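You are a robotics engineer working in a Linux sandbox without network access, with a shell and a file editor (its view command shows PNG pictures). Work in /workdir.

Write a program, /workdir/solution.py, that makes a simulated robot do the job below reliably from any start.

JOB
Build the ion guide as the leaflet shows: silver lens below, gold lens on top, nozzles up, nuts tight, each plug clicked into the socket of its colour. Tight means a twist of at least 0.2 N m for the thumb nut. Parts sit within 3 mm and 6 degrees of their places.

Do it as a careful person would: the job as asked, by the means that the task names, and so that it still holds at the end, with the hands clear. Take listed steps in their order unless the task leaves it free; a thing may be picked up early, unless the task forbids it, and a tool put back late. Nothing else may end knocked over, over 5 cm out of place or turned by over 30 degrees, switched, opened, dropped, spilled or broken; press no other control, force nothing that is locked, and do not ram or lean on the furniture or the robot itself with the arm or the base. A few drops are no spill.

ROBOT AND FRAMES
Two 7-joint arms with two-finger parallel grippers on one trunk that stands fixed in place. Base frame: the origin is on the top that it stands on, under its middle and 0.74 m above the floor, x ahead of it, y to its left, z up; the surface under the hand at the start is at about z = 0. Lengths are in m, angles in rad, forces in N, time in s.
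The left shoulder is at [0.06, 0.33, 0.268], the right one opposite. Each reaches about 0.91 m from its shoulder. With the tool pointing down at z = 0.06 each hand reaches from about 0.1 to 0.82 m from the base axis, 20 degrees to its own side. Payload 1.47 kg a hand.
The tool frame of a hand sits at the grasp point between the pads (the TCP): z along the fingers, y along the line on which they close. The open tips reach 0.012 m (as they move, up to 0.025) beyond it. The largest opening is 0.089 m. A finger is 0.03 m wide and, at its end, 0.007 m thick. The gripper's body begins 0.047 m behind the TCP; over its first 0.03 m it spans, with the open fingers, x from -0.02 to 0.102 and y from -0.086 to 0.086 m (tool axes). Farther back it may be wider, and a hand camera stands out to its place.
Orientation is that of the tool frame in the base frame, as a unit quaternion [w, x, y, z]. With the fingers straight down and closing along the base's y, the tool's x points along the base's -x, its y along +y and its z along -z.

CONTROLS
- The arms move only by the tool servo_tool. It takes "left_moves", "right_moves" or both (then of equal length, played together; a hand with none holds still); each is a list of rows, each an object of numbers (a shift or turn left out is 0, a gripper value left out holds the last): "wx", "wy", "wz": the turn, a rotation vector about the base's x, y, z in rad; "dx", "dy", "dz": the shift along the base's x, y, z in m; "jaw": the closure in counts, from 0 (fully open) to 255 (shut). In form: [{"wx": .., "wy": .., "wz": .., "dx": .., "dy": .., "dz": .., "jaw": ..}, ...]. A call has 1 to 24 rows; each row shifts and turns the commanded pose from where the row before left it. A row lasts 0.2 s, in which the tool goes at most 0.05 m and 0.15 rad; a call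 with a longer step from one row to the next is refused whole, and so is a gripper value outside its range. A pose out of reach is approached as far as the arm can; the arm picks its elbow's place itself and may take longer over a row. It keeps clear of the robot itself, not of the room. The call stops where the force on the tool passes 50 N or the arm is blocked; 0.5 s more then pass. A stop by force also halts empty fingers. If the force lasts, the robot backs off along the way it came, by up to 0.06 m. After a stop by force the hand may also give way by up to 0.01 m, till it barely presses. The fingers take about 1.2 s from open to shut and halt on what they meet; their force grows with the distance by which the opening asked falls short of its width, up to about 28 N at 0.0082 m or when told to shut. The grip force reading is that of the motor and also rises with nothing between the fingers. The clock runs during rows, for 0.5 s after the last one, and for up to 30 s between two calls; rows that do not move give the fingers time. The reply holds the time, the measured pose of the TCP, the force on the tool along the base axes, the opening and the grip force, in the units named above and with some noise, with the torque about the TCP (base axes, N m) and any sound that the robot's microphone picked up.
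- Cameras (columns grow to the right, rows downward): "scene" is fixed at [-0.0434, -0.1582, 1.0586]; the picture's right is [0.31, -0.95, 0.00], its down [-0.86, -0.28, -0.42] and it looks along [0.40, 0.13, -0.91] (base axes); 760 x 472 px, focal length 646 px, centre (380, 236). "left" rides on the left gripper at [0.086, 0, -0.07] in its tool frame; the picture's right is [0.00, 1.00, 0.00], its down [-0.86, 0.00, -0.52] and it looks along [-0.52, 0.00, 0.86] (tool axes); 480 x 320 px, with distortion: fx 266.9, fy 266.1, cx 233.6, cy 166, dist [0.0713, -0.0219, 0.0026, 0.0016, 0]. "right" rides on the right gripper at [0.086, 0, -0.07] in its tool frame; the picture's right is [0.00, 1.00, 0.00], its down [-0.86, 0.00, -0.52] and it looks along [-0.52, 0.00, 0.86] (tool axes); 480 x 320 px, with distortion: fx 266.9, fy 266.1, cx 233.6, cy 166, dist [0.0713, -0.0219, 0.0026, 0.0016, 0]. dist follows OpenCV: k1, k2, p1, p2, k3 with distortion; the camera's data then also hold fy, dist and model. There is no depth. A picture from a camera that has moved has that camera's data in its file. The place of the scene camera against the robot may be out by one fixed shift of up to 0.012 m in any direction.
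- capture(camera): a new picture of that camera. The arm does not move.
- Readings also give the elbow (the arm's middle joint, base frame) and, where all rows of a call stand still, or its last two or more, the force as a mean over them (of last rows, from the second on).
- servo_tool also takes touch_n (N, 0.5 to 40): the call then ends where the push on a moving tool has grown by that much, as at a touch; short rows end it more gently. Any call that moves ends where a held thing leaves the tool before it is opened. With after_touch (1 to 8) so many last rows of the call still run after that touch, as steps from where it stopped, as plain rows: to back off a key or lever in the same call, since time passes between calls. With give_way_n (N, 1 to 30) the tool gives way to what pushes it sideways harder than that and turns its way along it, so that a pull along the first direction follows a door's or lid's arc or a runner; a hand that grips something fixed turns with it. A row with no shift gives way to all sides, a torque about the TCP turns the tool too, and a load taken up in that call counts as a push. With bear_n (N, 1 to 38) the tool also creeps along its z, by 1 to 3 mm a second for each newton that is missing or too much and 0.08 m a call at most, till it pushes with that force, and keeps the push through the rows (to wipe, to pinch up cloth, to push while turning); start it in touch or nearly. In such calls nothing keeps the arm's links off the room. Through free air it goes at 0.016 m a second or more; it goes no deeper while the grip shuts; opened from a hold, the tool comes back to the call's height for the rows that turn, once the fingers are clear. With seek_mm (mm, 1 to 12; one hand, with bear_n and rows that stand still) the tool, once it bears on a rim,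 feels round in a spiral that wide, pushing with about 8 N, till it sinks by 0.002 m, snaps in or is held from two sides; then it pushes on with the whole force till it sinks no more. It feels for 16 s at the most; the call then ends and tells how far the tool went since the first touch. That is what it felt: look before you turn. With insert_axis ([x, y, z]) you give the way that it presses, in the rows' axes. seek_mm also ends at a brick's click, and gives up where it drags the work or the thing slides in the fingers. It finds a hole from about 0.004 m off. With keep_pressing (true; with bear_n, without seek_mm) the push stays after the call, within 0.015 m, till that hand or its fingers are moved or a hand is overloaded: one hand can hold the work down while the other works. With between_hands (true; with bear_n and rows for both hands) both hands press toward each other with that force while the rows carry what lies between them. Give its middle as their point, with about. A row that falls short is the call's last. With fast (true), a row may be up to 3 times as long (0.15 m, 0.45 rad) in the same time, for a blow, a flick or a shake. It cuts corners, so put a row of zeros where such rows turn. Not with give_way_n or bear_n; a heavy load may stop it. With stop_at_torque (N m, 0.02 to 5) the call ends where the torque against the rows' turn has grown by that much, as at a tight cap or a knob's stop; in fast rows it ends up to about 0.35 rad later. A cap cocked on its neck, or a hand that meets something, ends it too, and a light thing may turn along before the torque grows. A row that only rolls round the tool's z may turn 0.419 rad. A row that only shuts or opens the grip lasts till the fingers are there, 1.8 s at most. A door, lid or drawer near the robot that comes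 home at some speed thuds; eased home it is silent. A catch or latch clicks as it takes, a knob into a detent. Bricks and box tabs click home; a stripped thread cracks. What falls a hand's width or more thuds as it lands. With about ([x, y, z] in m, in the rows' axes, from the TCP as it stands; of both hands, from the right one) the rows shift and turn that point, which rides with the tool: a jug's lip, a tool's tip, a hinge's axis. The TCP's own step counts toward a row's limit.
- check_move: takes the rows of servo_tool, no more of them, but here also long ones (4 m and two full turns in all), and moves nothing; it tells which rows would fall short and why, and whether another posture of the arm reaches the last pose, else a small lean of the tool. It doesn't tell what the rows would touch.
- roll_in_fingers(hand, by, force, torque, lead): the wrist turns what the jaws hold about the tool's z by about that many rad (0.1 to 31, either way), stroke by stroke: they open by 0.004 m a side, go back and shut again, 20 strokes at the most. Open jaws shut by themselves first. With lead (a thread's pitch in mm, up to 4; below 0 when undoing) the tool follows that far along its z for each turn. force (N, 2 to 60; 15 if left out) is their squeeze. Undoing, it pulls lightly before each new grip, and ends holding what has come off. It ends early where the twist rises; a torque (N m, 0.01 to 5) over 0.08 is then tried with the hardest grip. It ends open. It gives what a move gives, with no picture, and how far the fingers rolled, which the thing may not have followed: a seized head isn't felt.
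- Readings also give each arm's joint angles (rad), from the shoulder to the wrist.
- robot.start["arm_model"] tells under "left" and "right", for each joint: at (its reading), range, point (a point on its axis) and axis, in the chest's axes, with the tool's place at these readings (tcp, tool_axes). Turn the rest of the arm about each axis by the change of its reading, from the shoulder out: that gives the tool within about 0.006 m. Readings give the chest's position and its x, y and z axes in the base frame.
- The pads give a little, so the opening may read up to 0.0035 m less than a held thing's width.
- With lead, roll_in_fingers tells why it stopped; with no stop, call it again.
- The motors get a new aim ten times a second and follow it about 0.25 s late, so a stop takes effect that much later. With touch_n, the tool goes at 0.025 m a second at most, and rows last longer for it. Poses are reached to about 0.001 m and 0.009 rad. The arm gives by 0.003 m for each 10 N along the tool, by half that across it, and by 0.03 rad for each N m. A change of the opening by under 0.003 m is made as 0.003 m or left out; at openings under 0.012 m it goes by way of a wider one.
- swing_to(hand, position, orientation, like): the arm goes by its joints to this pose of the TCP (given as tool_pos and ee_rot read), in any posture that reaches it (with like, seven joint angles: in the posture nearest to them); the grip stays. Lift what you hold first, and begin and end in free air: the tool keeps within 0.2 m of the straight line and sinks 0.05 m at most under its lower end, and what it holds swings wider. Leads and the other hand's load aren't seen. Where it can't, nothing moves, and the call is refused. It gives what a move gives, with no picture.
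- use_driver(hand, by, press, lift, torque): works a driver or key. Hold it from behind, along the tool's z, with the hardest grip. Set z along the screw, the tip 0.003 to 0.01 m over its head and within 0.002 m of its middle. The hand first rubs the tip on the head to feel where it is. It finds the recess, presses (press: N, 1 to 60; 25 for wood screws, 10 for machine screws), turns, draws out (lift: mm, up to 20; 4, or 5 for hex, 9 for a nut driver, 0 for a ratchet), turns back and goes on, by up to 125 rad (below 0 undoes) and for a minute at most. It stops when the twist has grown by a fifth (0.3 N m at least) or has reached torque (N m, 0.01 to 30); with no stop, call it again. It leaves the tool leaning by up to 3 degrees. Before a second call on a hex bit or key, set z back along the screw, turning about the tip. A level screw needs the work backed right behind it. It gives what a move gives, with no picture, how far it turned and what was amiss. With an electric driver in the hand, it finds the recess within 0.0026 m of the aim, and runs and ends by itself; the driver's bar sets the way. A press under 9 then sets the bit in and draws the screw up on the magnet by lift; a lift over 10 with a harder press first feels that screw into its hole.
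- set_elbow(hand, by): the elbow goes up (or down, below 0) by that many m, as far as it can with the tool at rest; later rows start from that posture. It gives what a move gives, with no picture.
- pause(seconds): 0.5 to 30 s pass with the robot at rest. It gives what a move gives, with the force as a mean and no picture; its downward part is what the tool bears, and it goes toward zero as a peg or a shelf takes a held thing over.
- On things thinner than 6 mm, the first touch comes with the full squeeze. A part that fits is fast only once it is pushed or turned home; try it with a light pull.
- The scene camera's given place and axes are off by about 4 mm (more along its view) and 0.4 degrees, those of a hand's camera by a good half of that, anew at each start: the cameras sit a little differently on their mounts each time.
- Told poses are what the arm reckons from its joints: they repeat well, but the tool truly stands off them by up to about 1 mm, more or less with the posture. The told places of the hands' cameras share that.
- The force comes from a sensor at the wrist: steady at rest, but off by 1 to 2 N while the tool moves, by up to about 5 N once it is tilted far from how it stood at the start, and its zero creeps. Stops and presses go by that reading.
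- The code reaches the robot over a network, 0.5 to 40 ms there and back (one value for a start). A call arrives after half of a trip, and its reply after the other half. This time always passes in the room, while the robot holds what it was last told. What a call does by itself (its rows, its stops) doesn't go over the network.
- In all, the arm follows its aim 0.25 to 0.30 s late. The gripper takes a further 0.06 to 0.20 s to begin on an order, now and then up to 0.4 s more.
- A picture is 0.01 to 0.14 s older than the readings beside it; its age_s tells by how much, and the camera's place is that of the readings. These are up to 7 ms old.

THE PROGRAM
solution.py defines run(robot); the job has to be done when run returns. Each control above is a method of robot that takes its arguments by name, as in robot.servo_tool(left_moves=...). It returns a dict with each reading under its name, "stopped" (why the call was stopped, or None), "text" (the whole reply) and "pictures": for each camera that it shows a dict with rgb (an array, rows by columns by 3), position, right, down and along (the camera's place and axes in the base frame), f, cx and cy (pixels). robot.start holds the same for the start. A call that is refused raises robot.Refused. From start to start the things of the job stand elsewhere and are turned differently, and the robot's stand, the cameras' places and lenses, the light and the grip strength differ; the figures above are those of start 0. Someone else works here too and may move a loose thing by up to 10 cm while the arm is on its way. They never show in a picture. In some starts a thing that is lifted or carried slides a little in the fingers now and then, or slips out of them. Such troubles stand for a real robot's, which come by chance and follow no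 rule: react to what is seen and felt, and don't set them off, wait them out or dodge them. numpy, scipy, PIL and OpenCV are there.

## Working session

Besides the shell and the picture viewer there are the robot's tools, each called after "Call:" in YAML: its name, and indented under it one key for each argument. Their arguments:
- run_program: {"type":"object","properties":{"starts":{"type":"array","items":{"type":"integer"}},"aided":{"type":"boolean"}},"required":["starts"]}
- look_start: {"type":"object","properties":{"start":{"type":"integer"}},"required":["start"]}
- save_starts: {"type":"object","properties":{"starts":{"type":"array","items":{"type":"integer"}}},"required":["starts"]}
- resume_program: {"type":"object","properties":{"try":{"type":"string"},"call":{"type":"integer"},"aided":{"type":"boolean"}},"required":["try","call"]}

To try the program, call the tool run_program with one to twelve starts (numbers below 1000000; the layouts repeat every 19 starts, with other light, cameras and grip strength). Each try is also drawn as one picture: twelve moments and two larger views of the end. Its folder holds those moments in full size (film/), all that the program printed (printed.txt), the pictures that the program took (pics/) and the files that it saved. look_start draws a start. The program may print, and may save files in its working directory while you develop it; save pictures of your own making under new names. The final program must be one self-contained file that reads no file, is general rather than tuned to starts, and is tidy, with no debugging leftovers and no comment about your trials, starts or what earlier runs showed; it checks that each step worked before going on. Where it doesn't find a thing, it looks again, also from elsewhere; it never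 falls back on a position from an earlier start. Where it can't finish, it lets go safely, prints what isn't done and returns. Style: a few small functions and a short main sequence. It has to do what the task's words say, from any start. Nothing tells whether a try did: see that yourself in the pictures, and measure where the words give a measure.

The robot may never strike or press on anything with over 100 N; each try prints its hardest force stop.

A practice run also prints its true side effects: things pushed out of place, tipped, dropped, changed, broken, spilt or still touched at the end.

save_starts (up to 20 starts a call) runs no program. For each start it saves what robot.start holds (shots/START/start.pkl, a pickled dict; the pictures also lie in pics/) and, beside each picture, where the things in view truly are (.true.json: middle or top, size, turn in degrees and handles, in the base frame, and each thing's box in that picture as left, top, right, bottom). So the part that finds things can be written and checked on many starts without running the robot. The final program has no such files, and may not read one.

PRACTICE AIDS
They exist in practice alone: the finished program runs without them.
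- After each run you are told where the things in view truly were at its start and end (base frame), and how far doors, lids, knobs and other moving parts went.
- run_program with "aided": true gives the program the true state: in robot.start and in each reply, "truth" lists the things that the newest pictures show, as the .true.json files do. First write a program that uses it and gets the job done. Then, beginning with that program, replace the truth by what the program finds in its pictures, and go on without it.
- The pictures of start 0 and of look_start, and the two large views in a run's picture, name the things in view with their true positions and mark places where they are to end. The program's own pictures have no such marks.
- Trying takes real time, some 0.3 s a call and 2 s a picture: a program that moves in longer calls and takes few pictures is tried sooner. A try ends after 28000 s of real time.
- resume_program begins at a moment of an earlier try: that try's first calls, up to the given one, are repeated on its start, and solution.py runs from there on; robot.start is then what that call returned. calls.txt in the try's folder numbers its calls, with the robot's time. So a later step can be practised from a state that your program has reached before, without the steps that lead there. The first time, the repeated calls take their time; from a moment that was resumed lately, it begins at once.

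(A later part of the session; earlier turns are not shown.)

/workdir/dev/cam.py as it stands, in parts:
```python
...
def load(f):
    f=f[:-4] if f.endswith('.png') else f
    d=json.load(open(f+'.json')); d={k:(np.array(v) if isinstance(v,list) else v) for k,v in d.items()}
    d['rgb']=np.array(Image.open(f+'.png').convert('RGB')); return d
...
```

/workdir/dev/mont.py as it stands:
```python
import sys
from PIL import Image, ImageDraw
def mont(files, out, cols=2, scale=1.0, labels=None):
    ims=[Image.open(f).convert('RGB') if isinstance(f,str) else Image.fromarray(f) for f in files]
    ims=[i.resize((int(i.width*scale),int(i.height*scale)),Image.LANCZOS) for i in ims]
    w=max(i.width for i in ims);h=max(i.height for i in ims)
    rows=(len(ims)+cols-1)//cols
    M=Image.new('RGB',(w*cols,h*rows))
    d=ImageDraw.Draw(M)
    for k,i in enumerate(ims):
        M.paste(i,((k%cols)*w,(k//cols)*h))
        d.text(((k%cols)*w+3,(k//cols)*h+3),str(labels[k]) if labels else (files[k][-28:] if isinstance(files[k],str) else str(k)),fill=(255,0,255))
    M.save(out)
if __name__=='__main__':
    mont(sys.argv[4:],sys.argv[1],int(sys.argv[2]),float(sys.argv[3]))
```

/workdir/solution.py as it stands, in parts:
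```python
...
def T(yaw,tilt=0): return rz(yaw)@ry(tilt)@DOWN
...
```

View /workdir/dev/m1.png

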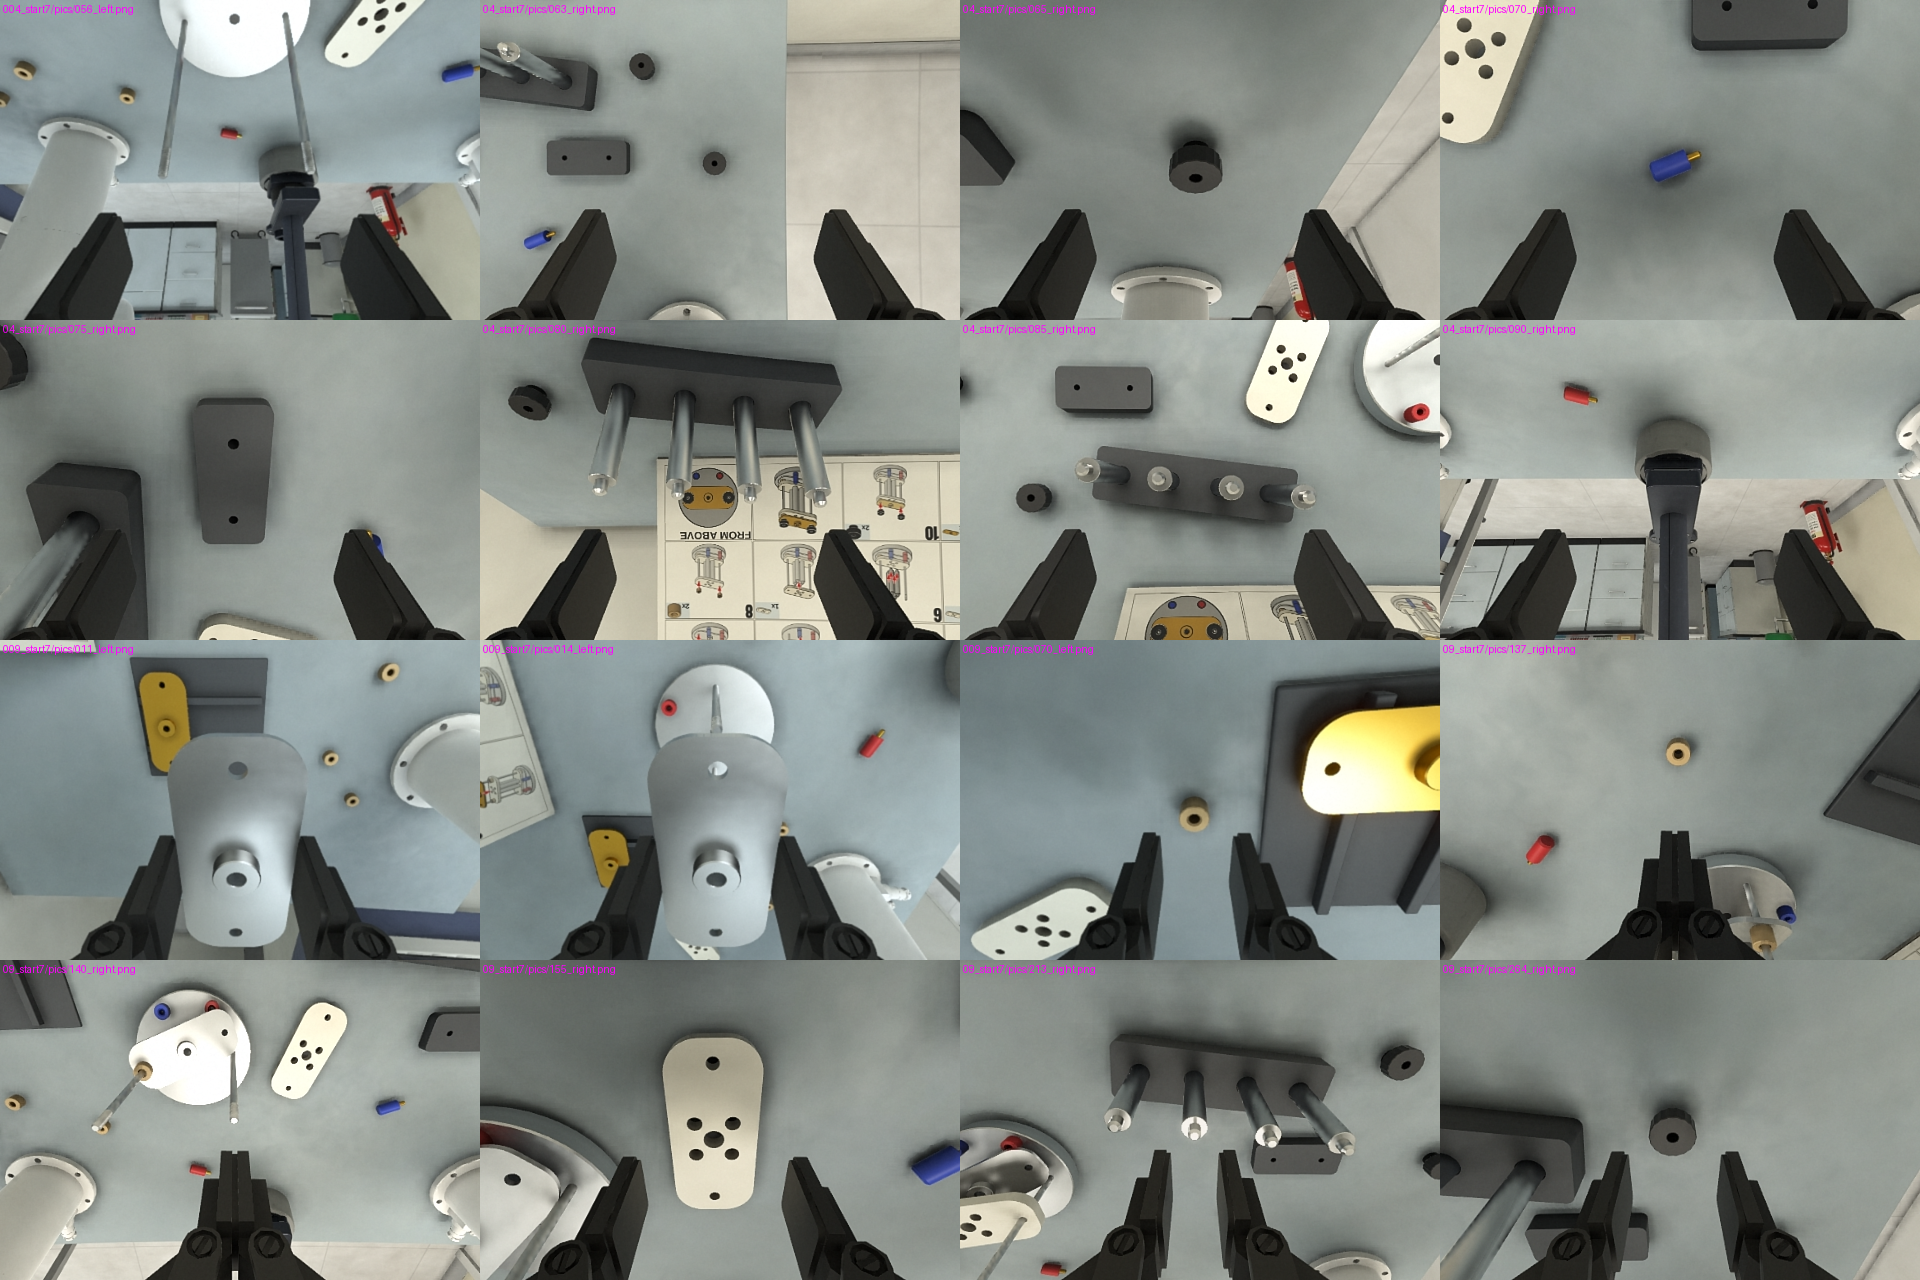

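```bash
cd /workdir && cat > /tmp/a.py <<'E'
import pickle,sys,numpy as np,glob
np.set_printoptions(precision=5,suppress=True,linewidth=160)
s=pickle.load(open('shots/0/start.pkl','rb'))
print({k:v for k,v in s.items() if k not in('pictures','text','arm_model','truth')})
print({k:v for k,v in s['pictures']['left'].items() if k!='rgb'})
print(s['arm_model']['left'])
Ms=[]
for f in sorted(glob.glob('runs/01[12]_*/survey.pkl')):
    pics,truth=pickle.load(open(f,'rb'))
    M=[]
    for h,pr,o,pic in pics[1:]:
        p,R=pr; C=np.c_[pic['right'],pic['down'],pic['along']]
        M.append(np.r_[R.T@(np.array(pic['position'])-p),(R.T@C)[:,2],(R.T@C)[:,0]])
    M=np.array(M); Ms.append(M)
    print(f[5:16],M.mean(0),M.std(0)[[0,3]], [ (t['centre'],t['yaw'],t['size']) for t in truth if 'leaf' in t['name']][:1])
E
python /tmp/a.py
```

```text
{'stopped': None, 'clock': 0.0, 'left_tool_pos': [0.5267, 0.0865, 0.352], 'left_ee_rot': [-0.001, 0.001, 1.0, 0.0], 'left_contact_force': [0.0, 0.0, 0.0], 'left_ft_torque': [0.0, 0.0, 0.0], 'left_opening': 0.0889, 'left_finger_force': 0.1, 'left_joint angles': [0.113, 0.19, 0.421, 1.47, -0.077, 1.499, -2.609], 'left_elbow': [0.16, 0.2969, 0.5469], 'right_tool_pos': [0.4057, -0.2229, 0.3124], 'right_ee_rot': [0.001, 0.001, 1.0, 0.0], 'right_contact_force': [0.0, 0.0, 0.0], 'right_ft_torque': [0.0, 0.0, 0.0], 'right_opening': 0.0889, 'right_finger_force': 0.0, 'right_joint angles': [1.356, -0.635, -0.791, 2.166, -0.438, 1.463, -2.417], 'right_elbow': [0.066, -0.4791, 0.5259], 'chest position': [0.0, -0.0001, 0.2679], 'chest axes': [[1.0, -0.0002, 0.0], [0.0002, 1.0, 0.0], [0.0, 0.0, 1.0]]}
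{'position': array([0.4414, 0.087 , 0.4218]), 'right': array([ 0.0017,  1.    , -0.0004]), 'down': array([ 0.8565, -0.0013,  0.516 ]), 'along': array([ 0.516 , -0.0012, -0.8565]), 'f': 266.9, 'cx': 233.6, 'cy': 166.0, 'fy': 266.1, 'dist': array([ 0.0713, -0.0219,  0.0026,  0.0016,  0.    ]), 'model': 'radial', 'age_s': 0.026}
{'at': [0.11414, 0.19111, 0.42045, 1.46939, -0.07697, 1.49837, -2.60874], 'range': [[-3.05433, 3.05433], [-2.02458, 2.05949], [-3.05433, 3.05433], [-0.05236, 3.15905], [-3.05433, 3.05433], [-1.65806, 3.10669], [-3.05433, 3.05433]], 'point': [[0.06, 0.33, 0.0], [0.06, 0.33, 0.0], [0.1153, 0.3237, 0.2877], [0.1596, 0.297, 0.2786], [0.4616, 0.1256, 0.3306], [0.4616, 0.1256, 0.3306], [0.527, 0.0869, 0.2335]], 'axis': [[0.0, 0.0, -1.0], [0.1139, 0.9935, 0.0], [-0.1886, 0.0216, -0.9818], [0.5021, 0.8613, -0.0775], [-0.8587, 0.5072, 0.0731], [0.5085, 0.8611, -0.0008], [0.0011, 0.0003, 1.0]], 'slides': [False, False, False, False, False, False, False], 'tcp': [0.5268, 0.0869, 0.0838], 'tool_axes': [[-1.0, 0.0007, 0.0011], [0.0007, 1.0, -0.0003], [-0.0011, -0.0003, -1.0]]}
011_start19 [ 0.08571  0.00013 -0.07045 -0.51758 -0.00002  0.85564  0.00035  1.00002  0.00023] [0.00031 0.00073] [([0.595, 0.051, 0.133], -90.0, [0.42, 0.193, 0.265])]
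011_start20 [ 0.08566 -0.00019 -0.07054 -0.51747  0.00033  0.8557   0.00059  1.       0.     ] [0.00056 0.00059] [([0.587, -0.068, 0.133], -90.0, [0.42, 0.193, 0.265])]
011_start21 [ 0.08554 -0.00024 -0.0705  -0.5162  -0.0007   0.85645 -0.00129  1.       0.00005] [0.00043 0.00078] [([0.572, 0.078, 0.133], -97.0, [0.42, 0.193, 0.265])]
011_start22 [ 0.08578 -0.00005 -0.07045 -0.51772 -0.00006  0.85555 -0.00059  0.99999 -0.00028] [0.00041 0.00079] [([0.586, -0.021, 0.133], -91.0, [0.42, 0.193, 0.265])]
011_start23 [ 0.08583  0.00004 -0.07039 -0.51725  0.00035  0.85584 -0.00046  1.00001 -0.00068] [0.0005  0.00116] [([0.586, -0.11, 0.133], -90.0, [0.42, 0.193, 0.265])]
011_start24 [ 0.08552  0.00009 -0.07043 -0.51712  0.00004  0.85591 -0.00025  1.00001 -0.00021] [0.00037 0.00078] [([0.563, -0.152, 0.133], -91.0, [0.42, 0.193, 0.265])]
011_start25 [ 0.08546 -0.00005 -0.07053 -0.51652  0.00083  0.85625  0.00087  1.      -0.00046] [0.00035 0.00097] []
011_start26 [ 0.08561  0.00001 -0.0704  -0.51726 -0.00161  0.85584 -0.0007   1.       0.00146] [0.00032 0.00138] [([0.582, 0.017, 0.133], -89.0, [0.42, 0.193, 0.265])]
011_start27 [ 0.08564  0.00026 -0.07051 -0.51757 -0.00153  0.85566 -0.00016  1.00001  0.00166] [0.00033 0.0011 ] [([0.579, 0.066, 0.133], -89.0, [0.42, 0.193, 0.265])]
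011_start28 [ 0.08574 -0.00017 -0.07045 -0.51729  0.00051  0.85583  0.00096  1.      -0.00003] [0.00064 0.0007 ] []
012_start29 [ 0.08554 -0.00004 -0.07055 -0.51709 -0.00063  0.85594 -0.00018  0.99999  0.00062] [0.00029 0.00067] [([0.59, -0.128, 0.133], -90.0, [0.42, 0.193, 0.265])]
012_start30 [ 0.08572  0.00018 -0.0705  -0.51676  0.00032  0.85613  0.00025  1.00002 -0.00023] [0.00042 0.00076] []
012_start31 [ 0.08568 -0.00019 -0.07053 -0.51626  0.00024  0.85644  0.00046  0.99999  0.00001] [0.00054 0.00088] [([0.585, -0.155, 0.133], -90.0, [0.42, 0.193, 0.265])]
012_start32 [ 0.08575 -0.00003 -0.07032 -0.51665 -0.00026  0.85622 -0.00027  0.99999  0.00015] [0.00027 0.00077] [([0.59, 0.064, 0.133], -90.0, [0.42, 0.193, 0.265])]
012_start33 [ 0.08565 -0.00014 -0.07041 -0.51621 -0.00044  0.85648 -0.00099  1.      -0.00007] [0.0003  0.00088] [([0.536, 0.142, 0.133], -89.0, [0.42, 0.193, 0.265])]
012_start34 [ 0.08581  0.00009 -0.07039 -0.51712 -0.00058  0.85592  0.00011  1.00001  0.00075] [0.00038 0.00073] [([0.587, -0.135, 0.133], -91.0, [0.42, 0.193, 0.265])]
012_start35 [ 0.08559 -0.00016 -0.07044 -0.5169   0.00012  0.85604 -0.0009   1.00002 -0.0007 ] [0.00037 0.00087] []
012_start36 [ 0.08579 -0.00004 -0.07036 -0.51746  0.00034  0.85571 -0.00005  1.00001 -0.00044] [0.00041 0.00073] [([0.596, -0.113, 0.133], -90.0, [0.42, 0.193, 0.265])]
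012_start37 [ 0.08639  0.00015 -0.06998 -0.51688  0.00045  0.85607 -0.00052  1.00002 -0.00085] [0.00071 0.001  ] [([0.561, -0.132, 0.133], -91.0, [0.42, 0.193, 0.265])]
```

```bash
mkdir -p /workdir/src && cd /workdir && cat > src/a_geometry.py <<'E'
"""Builds the ion guide: finds the parts with the hand cameras and stacks them in the leaflet's order."""
import itertools
import time

import cv2
import numpy as np
from scipy.spatial.transform import Rotation


# ---------------------------------------------------------------- poses (4 x 4 matrices, metres)

def frame(axes=np.eye(3), origin=(0, 0, 0)):
    pose = np.eye(4)
    pose[:3, :3], pose[:3, 3] = axes, origin
    return pose


def twist(v):
    """The pose of a shift v[:3] and a rotation vector v[3:]."""
    return frame(cv2.Rodrigues(np.array(v[3:6], float))[0], v[:3])


def shift(x=0.0, y=0.0, z=0.0):
    return frame(origin=(x, y, z))


def spin(angle):
    return twist([0, 0, 0, 0, 0, angle])


def pitch(angle):
    return twist([0, 0, 0, 0, angle, 0])


def inverse(pose):
    return np.linalg.inv(pose)


def apply(pose, points):
    return np.asarray(points) @ pose[:3, :3].T + pose[:3, 3]


def length(v):
    return np.linalg.norm(v, axis=-1)


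def turn_between(a, b):
    """The rotation vector, in the base frame, that turns pose a into pose b."""
    return Rotation.from_matrix(b[:3, :3] @ a[:3, :3].T).as_rotvec()


def wrap(angle):
    return (angle + np.pi) % (2 * np.pi) - np.pi


# ---------------------------------------------------------------- shapes

def block(size_x, size_y, corner, z0, z1, x=0, y=0):
    """An upright block with rounded corners, given in mm."""
    return np.array([x, y, (z0 + z1) / 2, size_x / 2, size_y / 2, (z1 - z0) / 2, corner]) / 1000


def post(diameter, z0, z1, x=0, y=0):
    return block(diameter, diameter, diameter / 2, z0, z1, x, y)


def rims(solid, step=0.004):
    """Points on the lower and upper rim of a block, and the rim's direction at each."""
    hx, hy, hz, radius = solid[3:]
    a = np.radians(np.arange(0, 91, 5) + 90 * np.arange(4)[:, None])
    corners = np.array([[1, 1], [-1, 1], [-1, -1], [1, -1]])[:, None] * [hx - radius, hy - radius]
    ring = (corners + radius * np.stack([np.cos(a), np.sin(a)], -1)).reshape(-1, 2)
    ring, a = np.vstack([ring, ring[:1]]), np.append(a, 2 * np.pi)
    run = np.append(0, np.cumsum(length(np.diff(ring, axis=0))))
    count = int(np.clip(run[-1] / step, 20, 120))
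    at = (np.arange(count) + 0.5) * run[-1] / count
    x, y, a = (np.tile(np.interp(at, run, v), 2) for v in (ring[:, 0], ring[:, 1], a))
    return solid[:3] + np.c_[x, y, np.repeat([-hz, hz], count)], np.c_[-np.sin(a), np.cos(a), 0 * a]


def flanks(solid, eye):
    """Points on the two upright lines that bound a block as seen from the eye."""
    hx, hy, hz, radius = solid[3:]
    heights = np.linspace(-hz, hz, int(np.clip(hz / 0.0015, 3, 40)) + 2)[1:-1]
    lines = [np.zeros((0, 3))]
    for sign in np.array([[1, 1], [-1, 1], [-1, -1], [1, -1]]):
        centre = solid[:2] + sign * [hx - radius, hy - radius]
        sight = eye[:2] - centre
        if length(sight) > radius:
            for a in np.arctan2(sight[1], sight[0]) + np.array([1, -1]) * np.arccos(radius / length(sight)):
                normal = np.array([np.cos(a), np.sin(a)])
                if (normal * sign > 0).all():
                    lines.append(np.c_[np.tile(centre + radius * normal, (len(heights), 1)), solid[2] + heights])
    return np.vstack(lines)


def depth_in(local, size):
    """Signed distance of points, given in a block's own frame, from its surface."""
    q = np.abs(local) - size[..., :3]
    x, y, z = q[..., 0] + size[..., 3], q[..., 1] + size[..., 3], q[..., 2]
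    flat = np.hypot(np.maximum(x, 0), np.maximum(y, 0)) + np.minimum(np.maximum(x, y), 0) - size[..., 3]
    return np.hypot(np.maximum(flat, 0), np.maximum(z, 0)) + np.minimum(np.maximum(flat, z), 0)


class Shape:
    """A rigid body made of blocks, with round holes."""

    def __init__(self, solids, holes=()):
        self.solids = np.array(solids)
        outlines = [rims(s) for s in [*solids, *holes]]
        self.points, self.tangents = (np.vstack(part) for part in zip(*outlines))
        self.skin = np.vstack([rims(s)[0] for s in solids])
        self.middle = (self.skin.min(0) + self.skin.max(0)) / 2
        self.radius = length(self.skin - self.middle).max()

    def edges(self, eye):
        sides = np.vstack([flanks(s, eye) for s in self.solids])
        return np.vstack([self.points, sides]), np.vstack([self.tangents, np.tile([0, 0, 1], (len(sides), 1))])

    def distance(self, points):
        return depth_in(points - self.solids[:, None, :3], self.solids[:, None, 3:]).min(0)

    def hides(self, eye, points):
        """Which points the body hides from the eye."""
        start, half = eye - self.solids[:, None, :3], self.solids[:, None, 3:6]
        sight = points - eye + 1e-12
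        low, high = (-half - start) / sight, (half - start) / sight
        enter = np.maximum(np.minimum(low, high).max(-1), 0)
        leave = np.minimum(np.maximum(low, high).min(-1), 1)
        k, n = np.nonzero(enter < leave)
        along = enter[k, n] + np.linspace(0.1, 0.9, 5)[:, None] * (leave - enter)[k, n]
        inside = depth_in(start[k, 0] + along[..., None] * sight[n], self.solids[k, 3:]).min(0) < -0.0002
        return np.isin(np.arange(len(points)), n[inside])
E
cat > src/b_parts.py <<'E'


# ---------------------------------------------------------------- the things on the table (mm)

STUD_X, SOCKET_X, SOCKET_Y = 45, 26, 45
ROD_HOLES = list(itertools.product((-10.6, 10.6), repeat=2))
LENS = Shape([block(114, 50, 18, 0, 4), post(20, 4, 12)],
             [post(6.8, 0, 4, -STUD_X), post(6.8, 0, 4, STUD_X), post(8, 0, 12)])
PLUG = Shape([post(5, 0, 9), post(14, 9, 33)])
SHAPES = {
    "flange": Shape([post(132, 0, 18), post(6, 18, 178, -STUD_X), post(6, 18, 178, STUD_X),
                     post(14, 18, 26, -SOCKET_X, SOCKET_Y), post(14, 18, 26, SOCKET_X, SOCKET_Y)],
                    [post(8, 0, 18), post(6, 18, 26, -SOCKET_X, SOCKET_Y), post(6, 18, 26, SOCKET_X, SOCKET_Y)]),
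    "silver lens": LENS, "gold lens": LENS, "red plug": PLUG, "blue plug": PLUG,
    "yoke": Shape([block(114, 50, 18, 0, 10)], [post(6.8, 0, 10, -STUD_X), post(6.8, 0, 10, STUD_X), post(12, 0, 10),
                                                *(post(8.7, 0, 10, x, y) for x, y in ROD_HOLES)]),
    "spacer": Shape([post(17, 0, 12)], [post(6.6, 0, 12)]),
    "rod": Shape([post(8, 0, 9), post(16, 9, 99), post(8, 99, 108)]),
    "nut": Shape([post(15, 0, 8), post(27, 8, 20)], [post(6.6, 0, 20)]),
    "rack": Shape([block(186, 50, 8, 0, 24)]),
    "stand": Shape([block(90, 40, 6, 0, 14)], [post(5.8, 0, 14, -25), post(5.8, 0, 14, 25)]),
    "tray": Shape([block(130, 150, 1, 0, 5), block(8, 150, 1, 5, 15, -27), block(8, 150, 1, 5, 15, 27)]),
}


def fingertip(opening):
    """How far the fingertips reach beyond the TCP at an opening."""
    return np.sqrt(0.055 ** 2 - ((opening - 0.018) / 2) ** 2) - 0.030


def hand_shape(opening):
    tip, gap = 1000 * fingertip(opening), 500 * opening
    fingers = [block(size_x, outer - inner, 1, tip - top, tip - bottom, 0, side * (gap + (outer + inner) / 2))
               for side in (-1, 1)
               for size_x, inner, outer, bottom, top in ((30, 0, 7, 0, 12), (30, 0, 13, 12, 60), (38, 2, 42, 46, 85))]
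    return Shape([*fingers, block(52, 106, 10, -81, -47, 5), block(96, 106, 10, -150, -81, -8),
                  block(50, 12, 1, -124, -84, 58), block(40, 32, 1, -98, -64, 91), post(90, -215, -150)])
E
cat > src/c_vision.py <<'E'


# ---------------------------------------------------------------- pictures

MOUNT = shift(0.0857, 0, -0.0705) @ pitch(-0.5432) @ spin(np.pi / 2)


class View:
    """One picture, with the camera's pose and the bodies (shape, pose) that may hide things in it."""

    def __init__(self, picture, correction=np.eye(4), blockers=()):
        axes = np.c_[picture["right"], picture["down"], picture["along"]]
        self.told = frame(Rotation.from_matrix(axes).as_matrix(), picture["position"])
        self.camera = self.told @ correction
        self.focal = np.array([picture["f"], picture.get("fy", picture["f"])])
        self.centre = np.array([picture["cx"], picture["cy"]])
        self.distortion = np.array(picture.get("dist", np.zeros(5)), float)
        self.rgb = np.asarray(picture["rgb"], np.float32)
        self.size = np.array(self.rgb.shape[1::-1])
        self.smooth = cv2.GaussianBlur(self.rgb, (0, 0), 0.6)
        self.blockers = list(blockers)

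    def project(self, points):
        """The pixels of points given in the camera's frame."""
        x, y = np.moveaxis(points[..., :2] / np.maximum(points[..., 2:], 1e-3), -1, 0)
        k1, k2, p1, p2 = self.distortion[:4]
        r = np.minimum(x * x + y * y, 1.5)
        g = 1 + r * (k1 + r * k2)
        bent = [x * g + 2 * p1 * x * y + p2 * (r + 2 * x * x), y * g + p1 * (r + 2 * y * y) + 2 * p2 * x * y]
        return np.stack(bent, -1) * self.focal + self.centre

    def pixels(self, points):
        return self.project(apply(inverse(self.camera), points))

    def on_plane(self, pixels, z):
        """Where the rays through pixels meet the level plane at height z."""
        flat = ((np.asarray(pixels, float) - self.centre) / self.focal).reshape(-1, 1, 2)
        flat = cv2.undistortPoints(flat, np.eye(3), self.distortion).reshape(-1, 2)
        rays = np.c_[flat, np.ones(len(flat))] @ self.camera[:3, :3].T
        return self.camera[:3, 3] + rays * ((z - self.camera[2, 3]) / np.minimum(rays[:, 2:], -0.02))

    def sees(self, points, bodies=()):
        pixels = self.pixels(points)
        seen = ((pixels > 4) & (pixels < self.size - 5)).all(-1)
        for shape, pose in [*self.blockers, *bodies]:
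            back = inverse(pose)
            seen &= ~shape.hides(apply(back, self.camera[:3, 3]), apply(back, points))
        return seen

    def outline(self, shape, pose):
        """The edge points of a shape that are in view, their pixels and the edges' normals in the picture."""
        points, tangents = shape.edges(apply(inverse(pose), self.camera[:3, 3]))
        seen = self.sees(apply(pose, points), [(shape, pose)])
        points, tangents = points[seen], tangents[seen]
        pixels = self.pixels(apply(pose, points))
        run = self.pixels(apply(pose, points + 1e-4 * tangents)) - pixels
        return points, pixels, run[:, ::-1] * [1, -1] / (length(run)[:, None] + 1e-12)

    def match(self, shape, pose, reach):
        """Looks across each edge of a shape, by up to reach pixels, for the edge in the picture."""
        points, pixels, normals = self.outline(shape, pose)
        if not len(points):
            return points, pixels, normals, np.zeros(0)
        steps = np.arange(-reach - 1, reach + 1.1, 0.5)
        lines = pixels[:, None] + steps[:, None] * normals[:, None]
        profile = sample(self.smooth, lines, cv2.INTER_CUBIC)
        slope, steps = length(profile[:, 2:] - profile[:, :-2]), steps[1:-1]
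        before, here, after = slope[:, :-2], slope[:, 1:-1], slope[:, 2:]
        merit = np.where((here >= before) & (here > after), np.sqrt(here) / (1 + (steps[1:-1] / reach) ** 2), 0)
        pick = np.arange(len(points)), merit.argmax(1)
        before, here, after = before[pick], here[pick], after[pick]
        offset = steps[1:-1][pick[1]] + 0.25 * (before - after) / np.minimum(before - 2 * here + after, -1e-6)
        strength = np.where(merit[pick] > 0, np.clip((here - 4) / 12, 0, 1), 0)
        return points, pixels + np.clip(offset, -reach, reach)[:, None] * normals, normals, strength


def sample(image, pixels, mode=cv2.INTER_LINEAR):
    return cv2.remap(image, np.asarray(pixels, np.float32), None, mode, borderMode=cv2.BORDER_REPLICATE)


def align(shape, views, seen_from, doubt, reaches=(4, 2.5, 1.5)):
    """Fits a shape's edges to pictures. seen_from(v, view) is the shape's pose in a view's camera for the
    parameters v, and doubt tells how far each may be from zero. Gives v and the share of edges found."""
    v, doubt = np.zeros(len(doubt)), np.array(doubt)
    for reach in reaches:
        matches = [view.match(shape, view.camera @ seen_from(v, view), reach) for view in views]
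        strength = np.concatenate([m[3] for m in matches])

        def misses(w):
            return np.concatenate([((view.project(apply(seen_from(w, view), points)) - pixels) * normals).sum(1)
                                   for view, (points, pixels, normals, _) in zip(views, matches)])

        slopes = np.stack([misses(v + 1e-5 * e) - misses(v) for e in np.eye(len(v))], 1) / 1e-5
        for _ in range(4):
            miss = misses(v)
            weighted = slopes.T * strength / (1 + (2 * miss / reach) ** 2) ** 2
            v = v - np.linalg.solve(weighted @ slopes + np.diag(doubt ** -2.0), weighted @ miss + v / doubt ** 2)
    return v, (strength * (np.abs(misses(v)) < 0.8)).sum() / max(len(strength), 12)


def refine(shape, pose, views, doubt, about=None, **options):
    """The fitted pose of a shape; doubt is given for shifts along and turns about the axes of the frame `about`."""
    about = shift(*apply(pose, shape.middle)) if about is None else about
    rest = inverse(about) @ pose
    v, share = align(shape, views, lambda w, view: inverse(view.camera) @ about @ twist(w) @ rest, doubt, **options)
    return about @ twist(v) @ rest, share
E
cat > dev/build.py <<'E'
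import glob,sys
def build(extra=(),out='/workdir/solution.py'):
    s=''.join(open(f).read() for f in sorted(glob.glob('/workdir/src/*.py')))
    for e in extra: s+='\n\n'+open(e).read()
    open(out,'w').write(s); return s
if __name__=='__main__': print(len(build(sys.argv[1:]).splitlines()),'lines')
E
cat > dev/lib.py <<'E'
import sys,glob,json,pickle
sys.path.insert(0,'/workdir/dev')
from build import build
exec(compile(build(out='/tmp/sol_lib.py'),'/tmp/sol_lib.py','exec'))
from cam import load
from mont import mont
np.set_printoptions(precision=4,suppress=True,linewidth=170)
def draw(view,bodies,scale=3,crop=None,col=(255,0,255),self_only=False):
    im=cv2.resize(view.rgb.astype(np.uint8),None,fx=scale,fy=scale,interpolation=cv2.INTER_CUBIC)
    allp=[]
    for sh,po in bodies:
        _,px,_=view.outline(sh,po); allp.append(px)
        for u in px: cv2.circle(im,tuple(np.round((u+.5)*scale-.5).astype(int)),1 if scale>2 else 0,col,-1)
    if crop:
        px=np.vstack(allp); c=((px.min(0)+px.max(0))/2*scale).astype(int) if len(px) else np.array([240,160])*scale
        im=cv2.getRectSubPix(im,crop,tuple(map(float,c)))
    return im
def tpose(t,z=None):
    p=shift(t['centre'][0],t['centre'][1],t['foot_top_z'][0] if z is None else z)@spin(np.radians(t['yaw']))
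    if 'plug' in t['name'] and 'stand' not in t['name']:
        p=shift(*t['centre'])@spin(np.radians(t['yaw']))@pitch(-np.pi/2)@shift(0,0,-0.0165)
    return p
NAMES={'guide flange':'flange','entrance lens':'silver lens','exit lens':'gold lens','rod yoke':'yoke','lens spacer':'spacer','pole rod':'rod','thumb nut':'nut','red shorting plug':'red plug','blue shorting plug':'blue plug','plug stand':'stand','rod stand':'rack','ion guide leaflet':'leaflet'}
def survey(i):
    return pickle.load(open(glob.glob('/workdir/runs/01[12]_start%d/survey.pkl'%(19+i))[0],'rb'))
FLAT=[.005,.005,.002,.01,.01,.1]
E
cat > /tmp/a.py <<'E'
exec(open('/workdir/dev/lib.py').read())
pics,truth=survey(7)
print(sorted(set(t['name'] for i in range(19) for t in survey(i)[1])))
ims=[]
def go(f,name,k=0,scale=3):
    v=View(load('runs/004_start7/pics/'+f)); v.blockers=[(hand_shape(.089),v.told@inverse(MOUNT))]
    best=None
    for t in truth:
        if NAMES[t['name']]==name:
            p=tpose(t); d=length(v.pixels(p[:3,3])-v.centre)
            if best is None or d<best[0]: best=d,p
    t0=time.time(); p,sh=refine(SHAPES[name],best[1],[v],FLAT,reaches=(8,6,4,2.5,1.5))
    print(f,name,(p[:3,3]-best[1][:3,3])*1000,round(sh,2),round(time.time()-t0,3))
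    ims.append(draw(v,[(SHAPES[name],p)],scale,(640,480)))
go('027_left','yoke',scale=2.5);go('037_left','spacer',scale=6);go('044_left','silver lens',scale=2.5);go('049_left','flange',scale=3.5);go('054_left','flange',scale=2)
go('065_right','nut',scale=6);go('070_right','blue plug',scale=6);go('075_right','stand');go('080_right','rack',scale=2)
mont(ims,'dev/m1.png',3)
E
python /tmp/a.py
```

```text
['blue shorting plug', 'entrance lens', 'exit lens', 'guide flange', 'ion guide leaflet', 'lens rest', 'lens spacer', 'plug stand', 'pole rod', 'red shorting plug', 'rod stand', 'rod yoke', 'thumb nut']
027_left yoke [0. 0. 0.] 0.0 0.018
037_left spacer [0. 0. 0.] 0.0 0.013
044_left silver lens [0. 0. 0.] 0.0 0.016
049_left flange [0. 0. 0.] 0.0 0.034
054_left flange [0. 0. 0.] 0.0 0.028
065_right nut [0. 0. 0.] 0.0 0.014
070_right blue plug [0. 0. 0.] 0.0 0.014Traceback (most recent call last):
  File "/tmp/a.py", line 16, in <module>
    go('065_right','nut',scale=6);go('070_right','blue plug',scale=6);go('075_right','stand');go('080_right','rack',scale=2)
                                                                      ~~^^^^^^^^^^^^^^^^^^^^^
  File "/tmp/a.py", line 12, in go
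    t0=time.time(); p,sh=refine(SHAPES[name],best[1],[v],FLAT,reaches=(8,6,4,2.5,1.5))
                                             ~~~~^^^
TypeError: 'NoneType' object is not subscriptable
```

View /workdir/dev/m1.png

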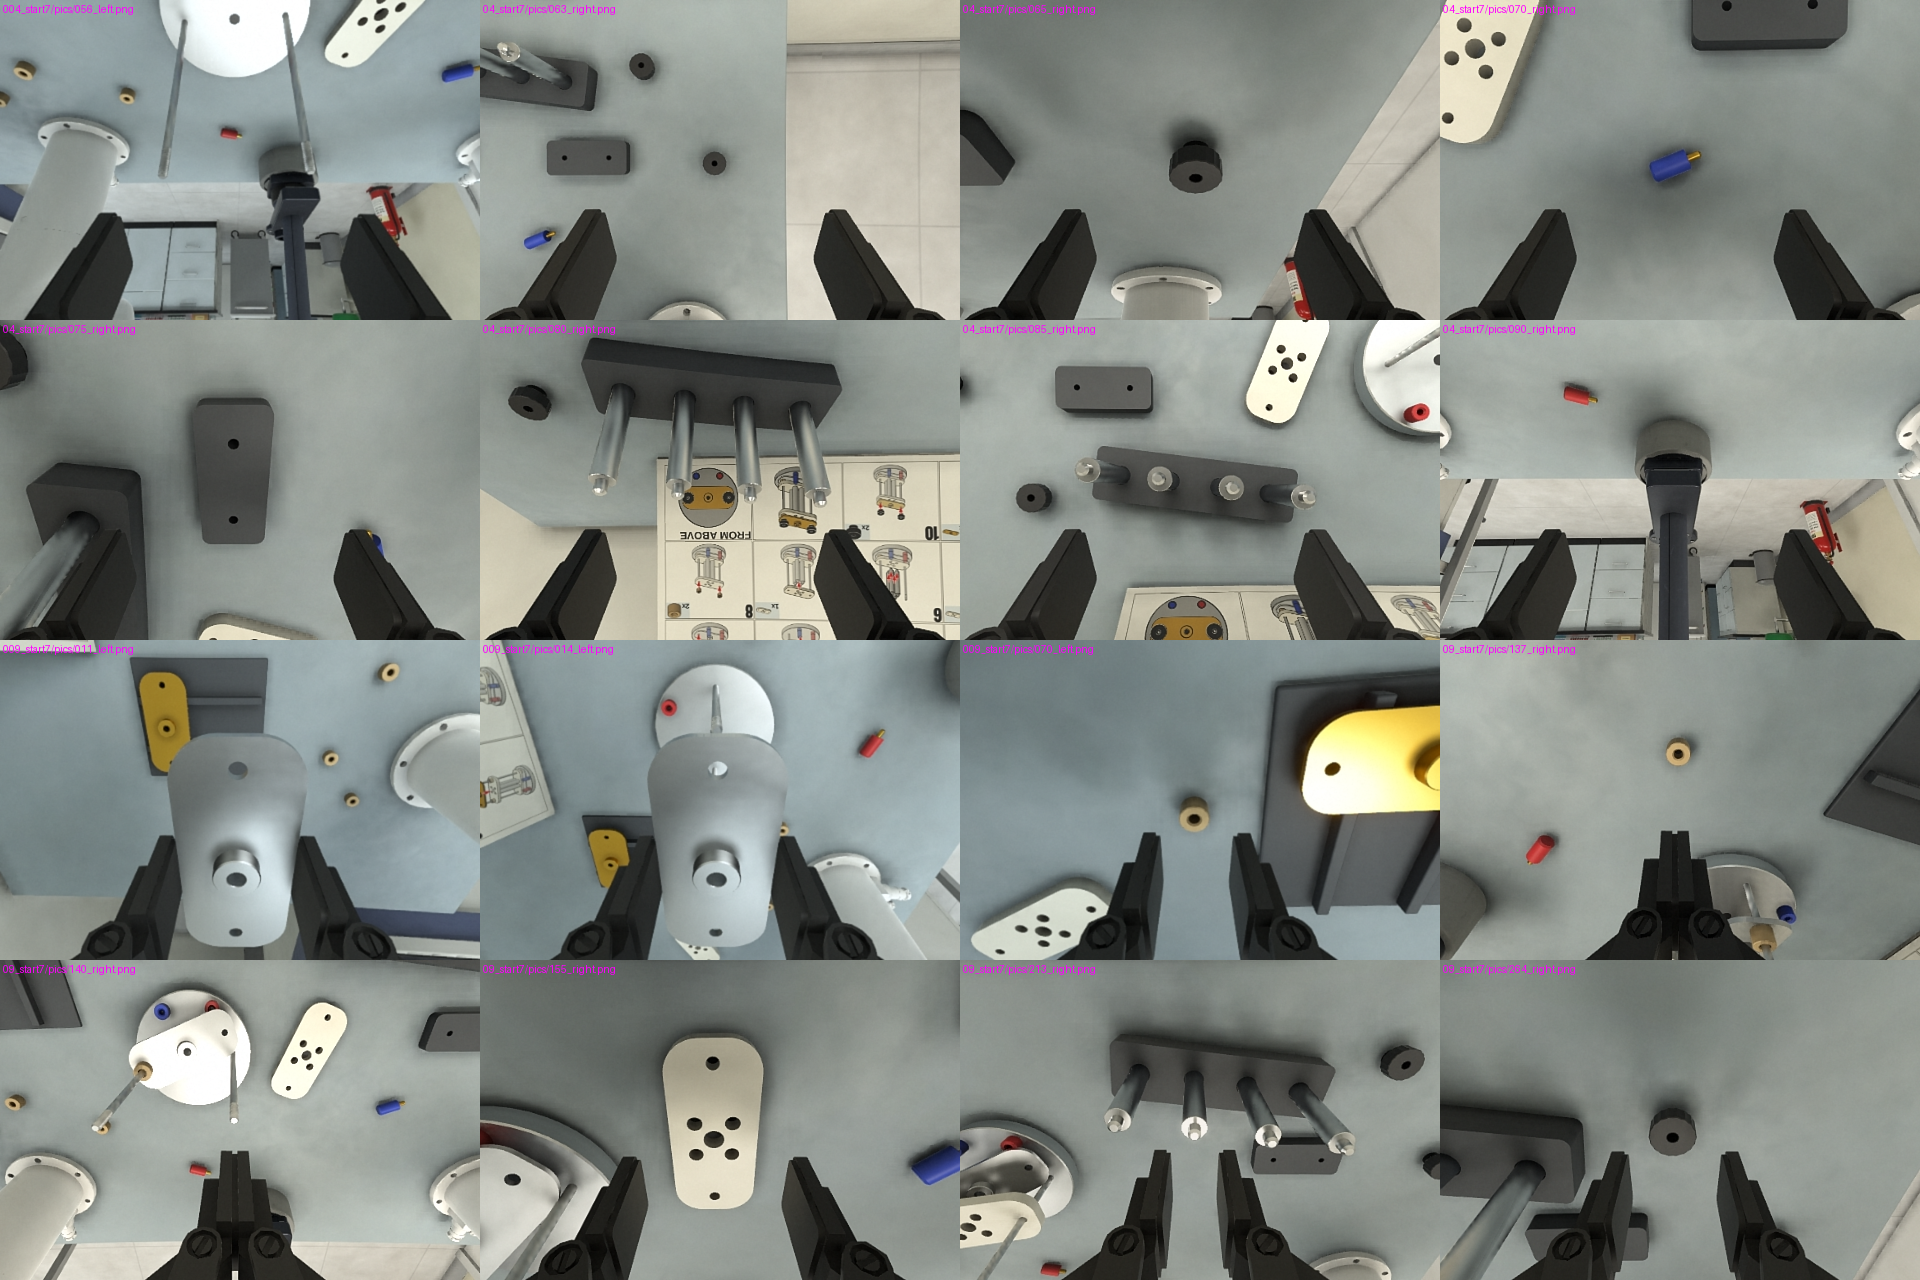

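```bash
cd /workdir && python - <<'E'
s=open('src/b_parts.py').read()
i=s.index('def hand_shape')
s=s[:i]+'''def finger_blocks(opening):
    tip, gap = 1000 * fingertip(opening), 500 * opening
    return [block(size_x, outer - inner, 1, tip - top, tip - bottom, 0, side * (gap + (outer + inner) / 2))
            for side in (-1, 1)
            for size_x, inner, outer, bottom, top in ((30, 0, 7, 0, 12), (30, 0, 13, 12, 60), (38, 2, 42, 46, 85))]


HAND_BLOCKS = [block(52, 106, 10, -81, -47, 5), block(96, 106, 10, -150, -81, -8), post(90, -215, -150),
               block(50, 12, 1, -124, -84, 58), block(40, 32, 1, -98, -64, 91)]
'''
open('src/b_parts.py','w').write(s)
s=open('dev/lib.py').read()
s=s.replace("'ion guide leaflet':'leaflet'","'ion guide leaflet':'leaflet','lens rest':'tray'")
s+='''
def hview(pic,opening=.089,corr=np.eye(4)):
    v=View(pic,corr); v.blockers=[(Shape(finger_blocks(opening)),v.told@inverse(MOUNT))]; return v
'''
open('dev/lib.py','w').write(s)
E
cat > /tmp/a.py <<'E'
exec(open('/workdir/dev/lib.py').read())
pics,truth=survey(7)
for i in range(19):
    T=survey(i)[1]
    for t in T:
        if t['name']=='lens rest': print(i,t,[(u['centre'],u['yaw']) for u in T if u['name'].endswith(' lens')])
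ims=[]
def go(f,name,k=0,scale=3):
    v=hview(load('runs/004_start7/pics/'+f))
    best=None
    for t in truth:
        if NAMES[t['name']]==name:
            p=tpose(t); d=length(v.pixels(p[:3,3])-v.centre)
            if best is None or d<best[0]: best=d,p
    t0=time.time(); p,sh=refine(SHAPES[name],best[1],[v],FLAT,reaches=(8,6,4,2.5,1.5))
    print(f,name,(p[:3,3]-best[1][:3,3])*1000,round(sh,2),round(time.time()-t0,3))
    ims.append(draw(v,[(SHAPES[name],p)],scale,(640,480)))
go('027_left','yoke',scale=2.5);go('037_left','spacer',scale=6);go('044_left','silver lens',scale=2.5);go('049_left','flange',scale=3.5);go('054_left','flange',scale=2)
go('065_right','nut',scale=6);go('070_right','blue plug',scale=6);go('085_right','flange');go('080_right','rod',scale=4)
mont(ims,'dev/m1.png',3)
E
python /tmp/a.py
```

```text
2 {'name': 'lens rest', 'centre': [0.331, 0.275, 0.008], 'size': [0.14, 0.15, 0.015], 'yaw': -80.0, 'tilt': 0, 'foot_top_z': [0.0, 0.015]} [([0.292, 0.268, 0.021], -80.0), ([0.371, 0.281, 0.021], -80.0)]
4 {'name': 'lens rest', 'centre': [0.383, 0.118, 0.008], 'size': [0.14, 0.15, 0.015], 'yaw': -104.0, 'tilt': 0, 'foot_top_z': [0.0, 0.015]} [([0.345, 0.128, 0.021], -104.0), ([0.422, 0.108, 0.021], -104.0)]
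5 {'name': 'lens rest', 'centre': [0.289, 0.135, 0.008], 'size': [0.14, 0.15, 0.015], 'yaw': -96.0, 'tilt': 0, 'foot_top_z': [0.0, 0.015]} [([0.249, 0.14, 0.021], -96.0), ([0.328, 0.131, 0.021], -96.0)]
6 {'name': 'lens rest', 'centre': [0.385, 0.283, 0.008], 'size': [0.14, 0.15, 0.015], 'yaw': -89.0, 'tilt': 0, 'foot_top_z': [0.0, 0.015]} [([0.345, 0.282, 0.021], -89.0), ([0.425, 0.283, 0.021], -89.0)]
8 {'name': 'lens rest', 'centre': [0.363, 0.26, 0.008], 'size': [0.14, 0.15, 0.015], 'yaw': -109.0, 'tilt': 0, 'foot_top_z': [0.0, 0.015]} [([0.325, 0.272, 0.021], -109.0), ([0.401, 0.247, 0.021], -109.0)]
10 {'name': 'lens rest', 'centre': [0.326, 0.083, 0.008], 'size': [0.14, 0.15, 0.015], 'yaw': -87.0, 'tilt': 0, 'foot_top_z': [0.0, 0.015]} [([0.286, 0.081, 0.021], -87.0), ([0.366, 0.085, 0.021], -87.0)]
12 {'name': 'lens rest', 'centre': [0.318, 0.105, 0.008], 'size': [0.14, 0.15, 0.015], 'yaw': -85.0, 'tilt': 0, 'foot_top_z': [0.0, 0.015]} [([0.278, 0.102, 0.021], -85.0), ([0.358, 0.108, 0.021], -85.0)]
14 {'name': 'lens rest', 'centre': [0.309, 0.348, 0.008], 'size': [0.14, 0.15, 0.015], 'yaw': -100.0, 'tilt': 0, 'foot_top_z': [0.0, 0.015]} [([0.27, 0.355, 0.021], -100.0), ([0.349, 0.341, 0.021], -100.0)]
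15 {'name': 'lens rest', 'centre': [0.375, 0.089, 0.008], 'size': [0.14, 0.15, 0.015], 'yaw': -97.0, 'tilt': 0, 'foot_top_z': [0.0, 0.015]} [([0.335, 0.094, 0.021], -97.0), ([0.415, 0.083, 0.021], -97.0)]
17 {'name': 'lens rest', 'centre': [0.386, 0.078, 0.008], 'size': [0.14, 0.15, 0.015], 'yaw': -104.0, 'tilt': 0, 'foot_top_z': [0.0, 0.015]} [([0.347, 0.088, 0.021], -104.0), ([0.425, 0.069, 0.021], -104.0)]
027_left yoke [ 0.2383 -1.7074  2.9114] 1.0 0.022
037_left spacer [ 0.8676 -1.4509 -1.0523] 0.9 0.015
044_left silver lens [-1.6504 -3.8247  1.5153] 0.84 0.022
049_left flange [-1.3254  0.3669 -0.8724] 0.61 0.033
054_left flange [ 0.8391 -1.3753 -0.2112] 0.58 0.043
065_right nut [-0.473   0.2356 -1.5034] 0.81 0.023
070_right blue plug [ 0.4099  0.3349 -1.8632] 0.66 0.023
085_right flange [-2.0388  0.8321 -0.6724] 0.58 0.033
080_right rod [ 2.7152  2.2389 -2.6372] 0.58 0.024
```

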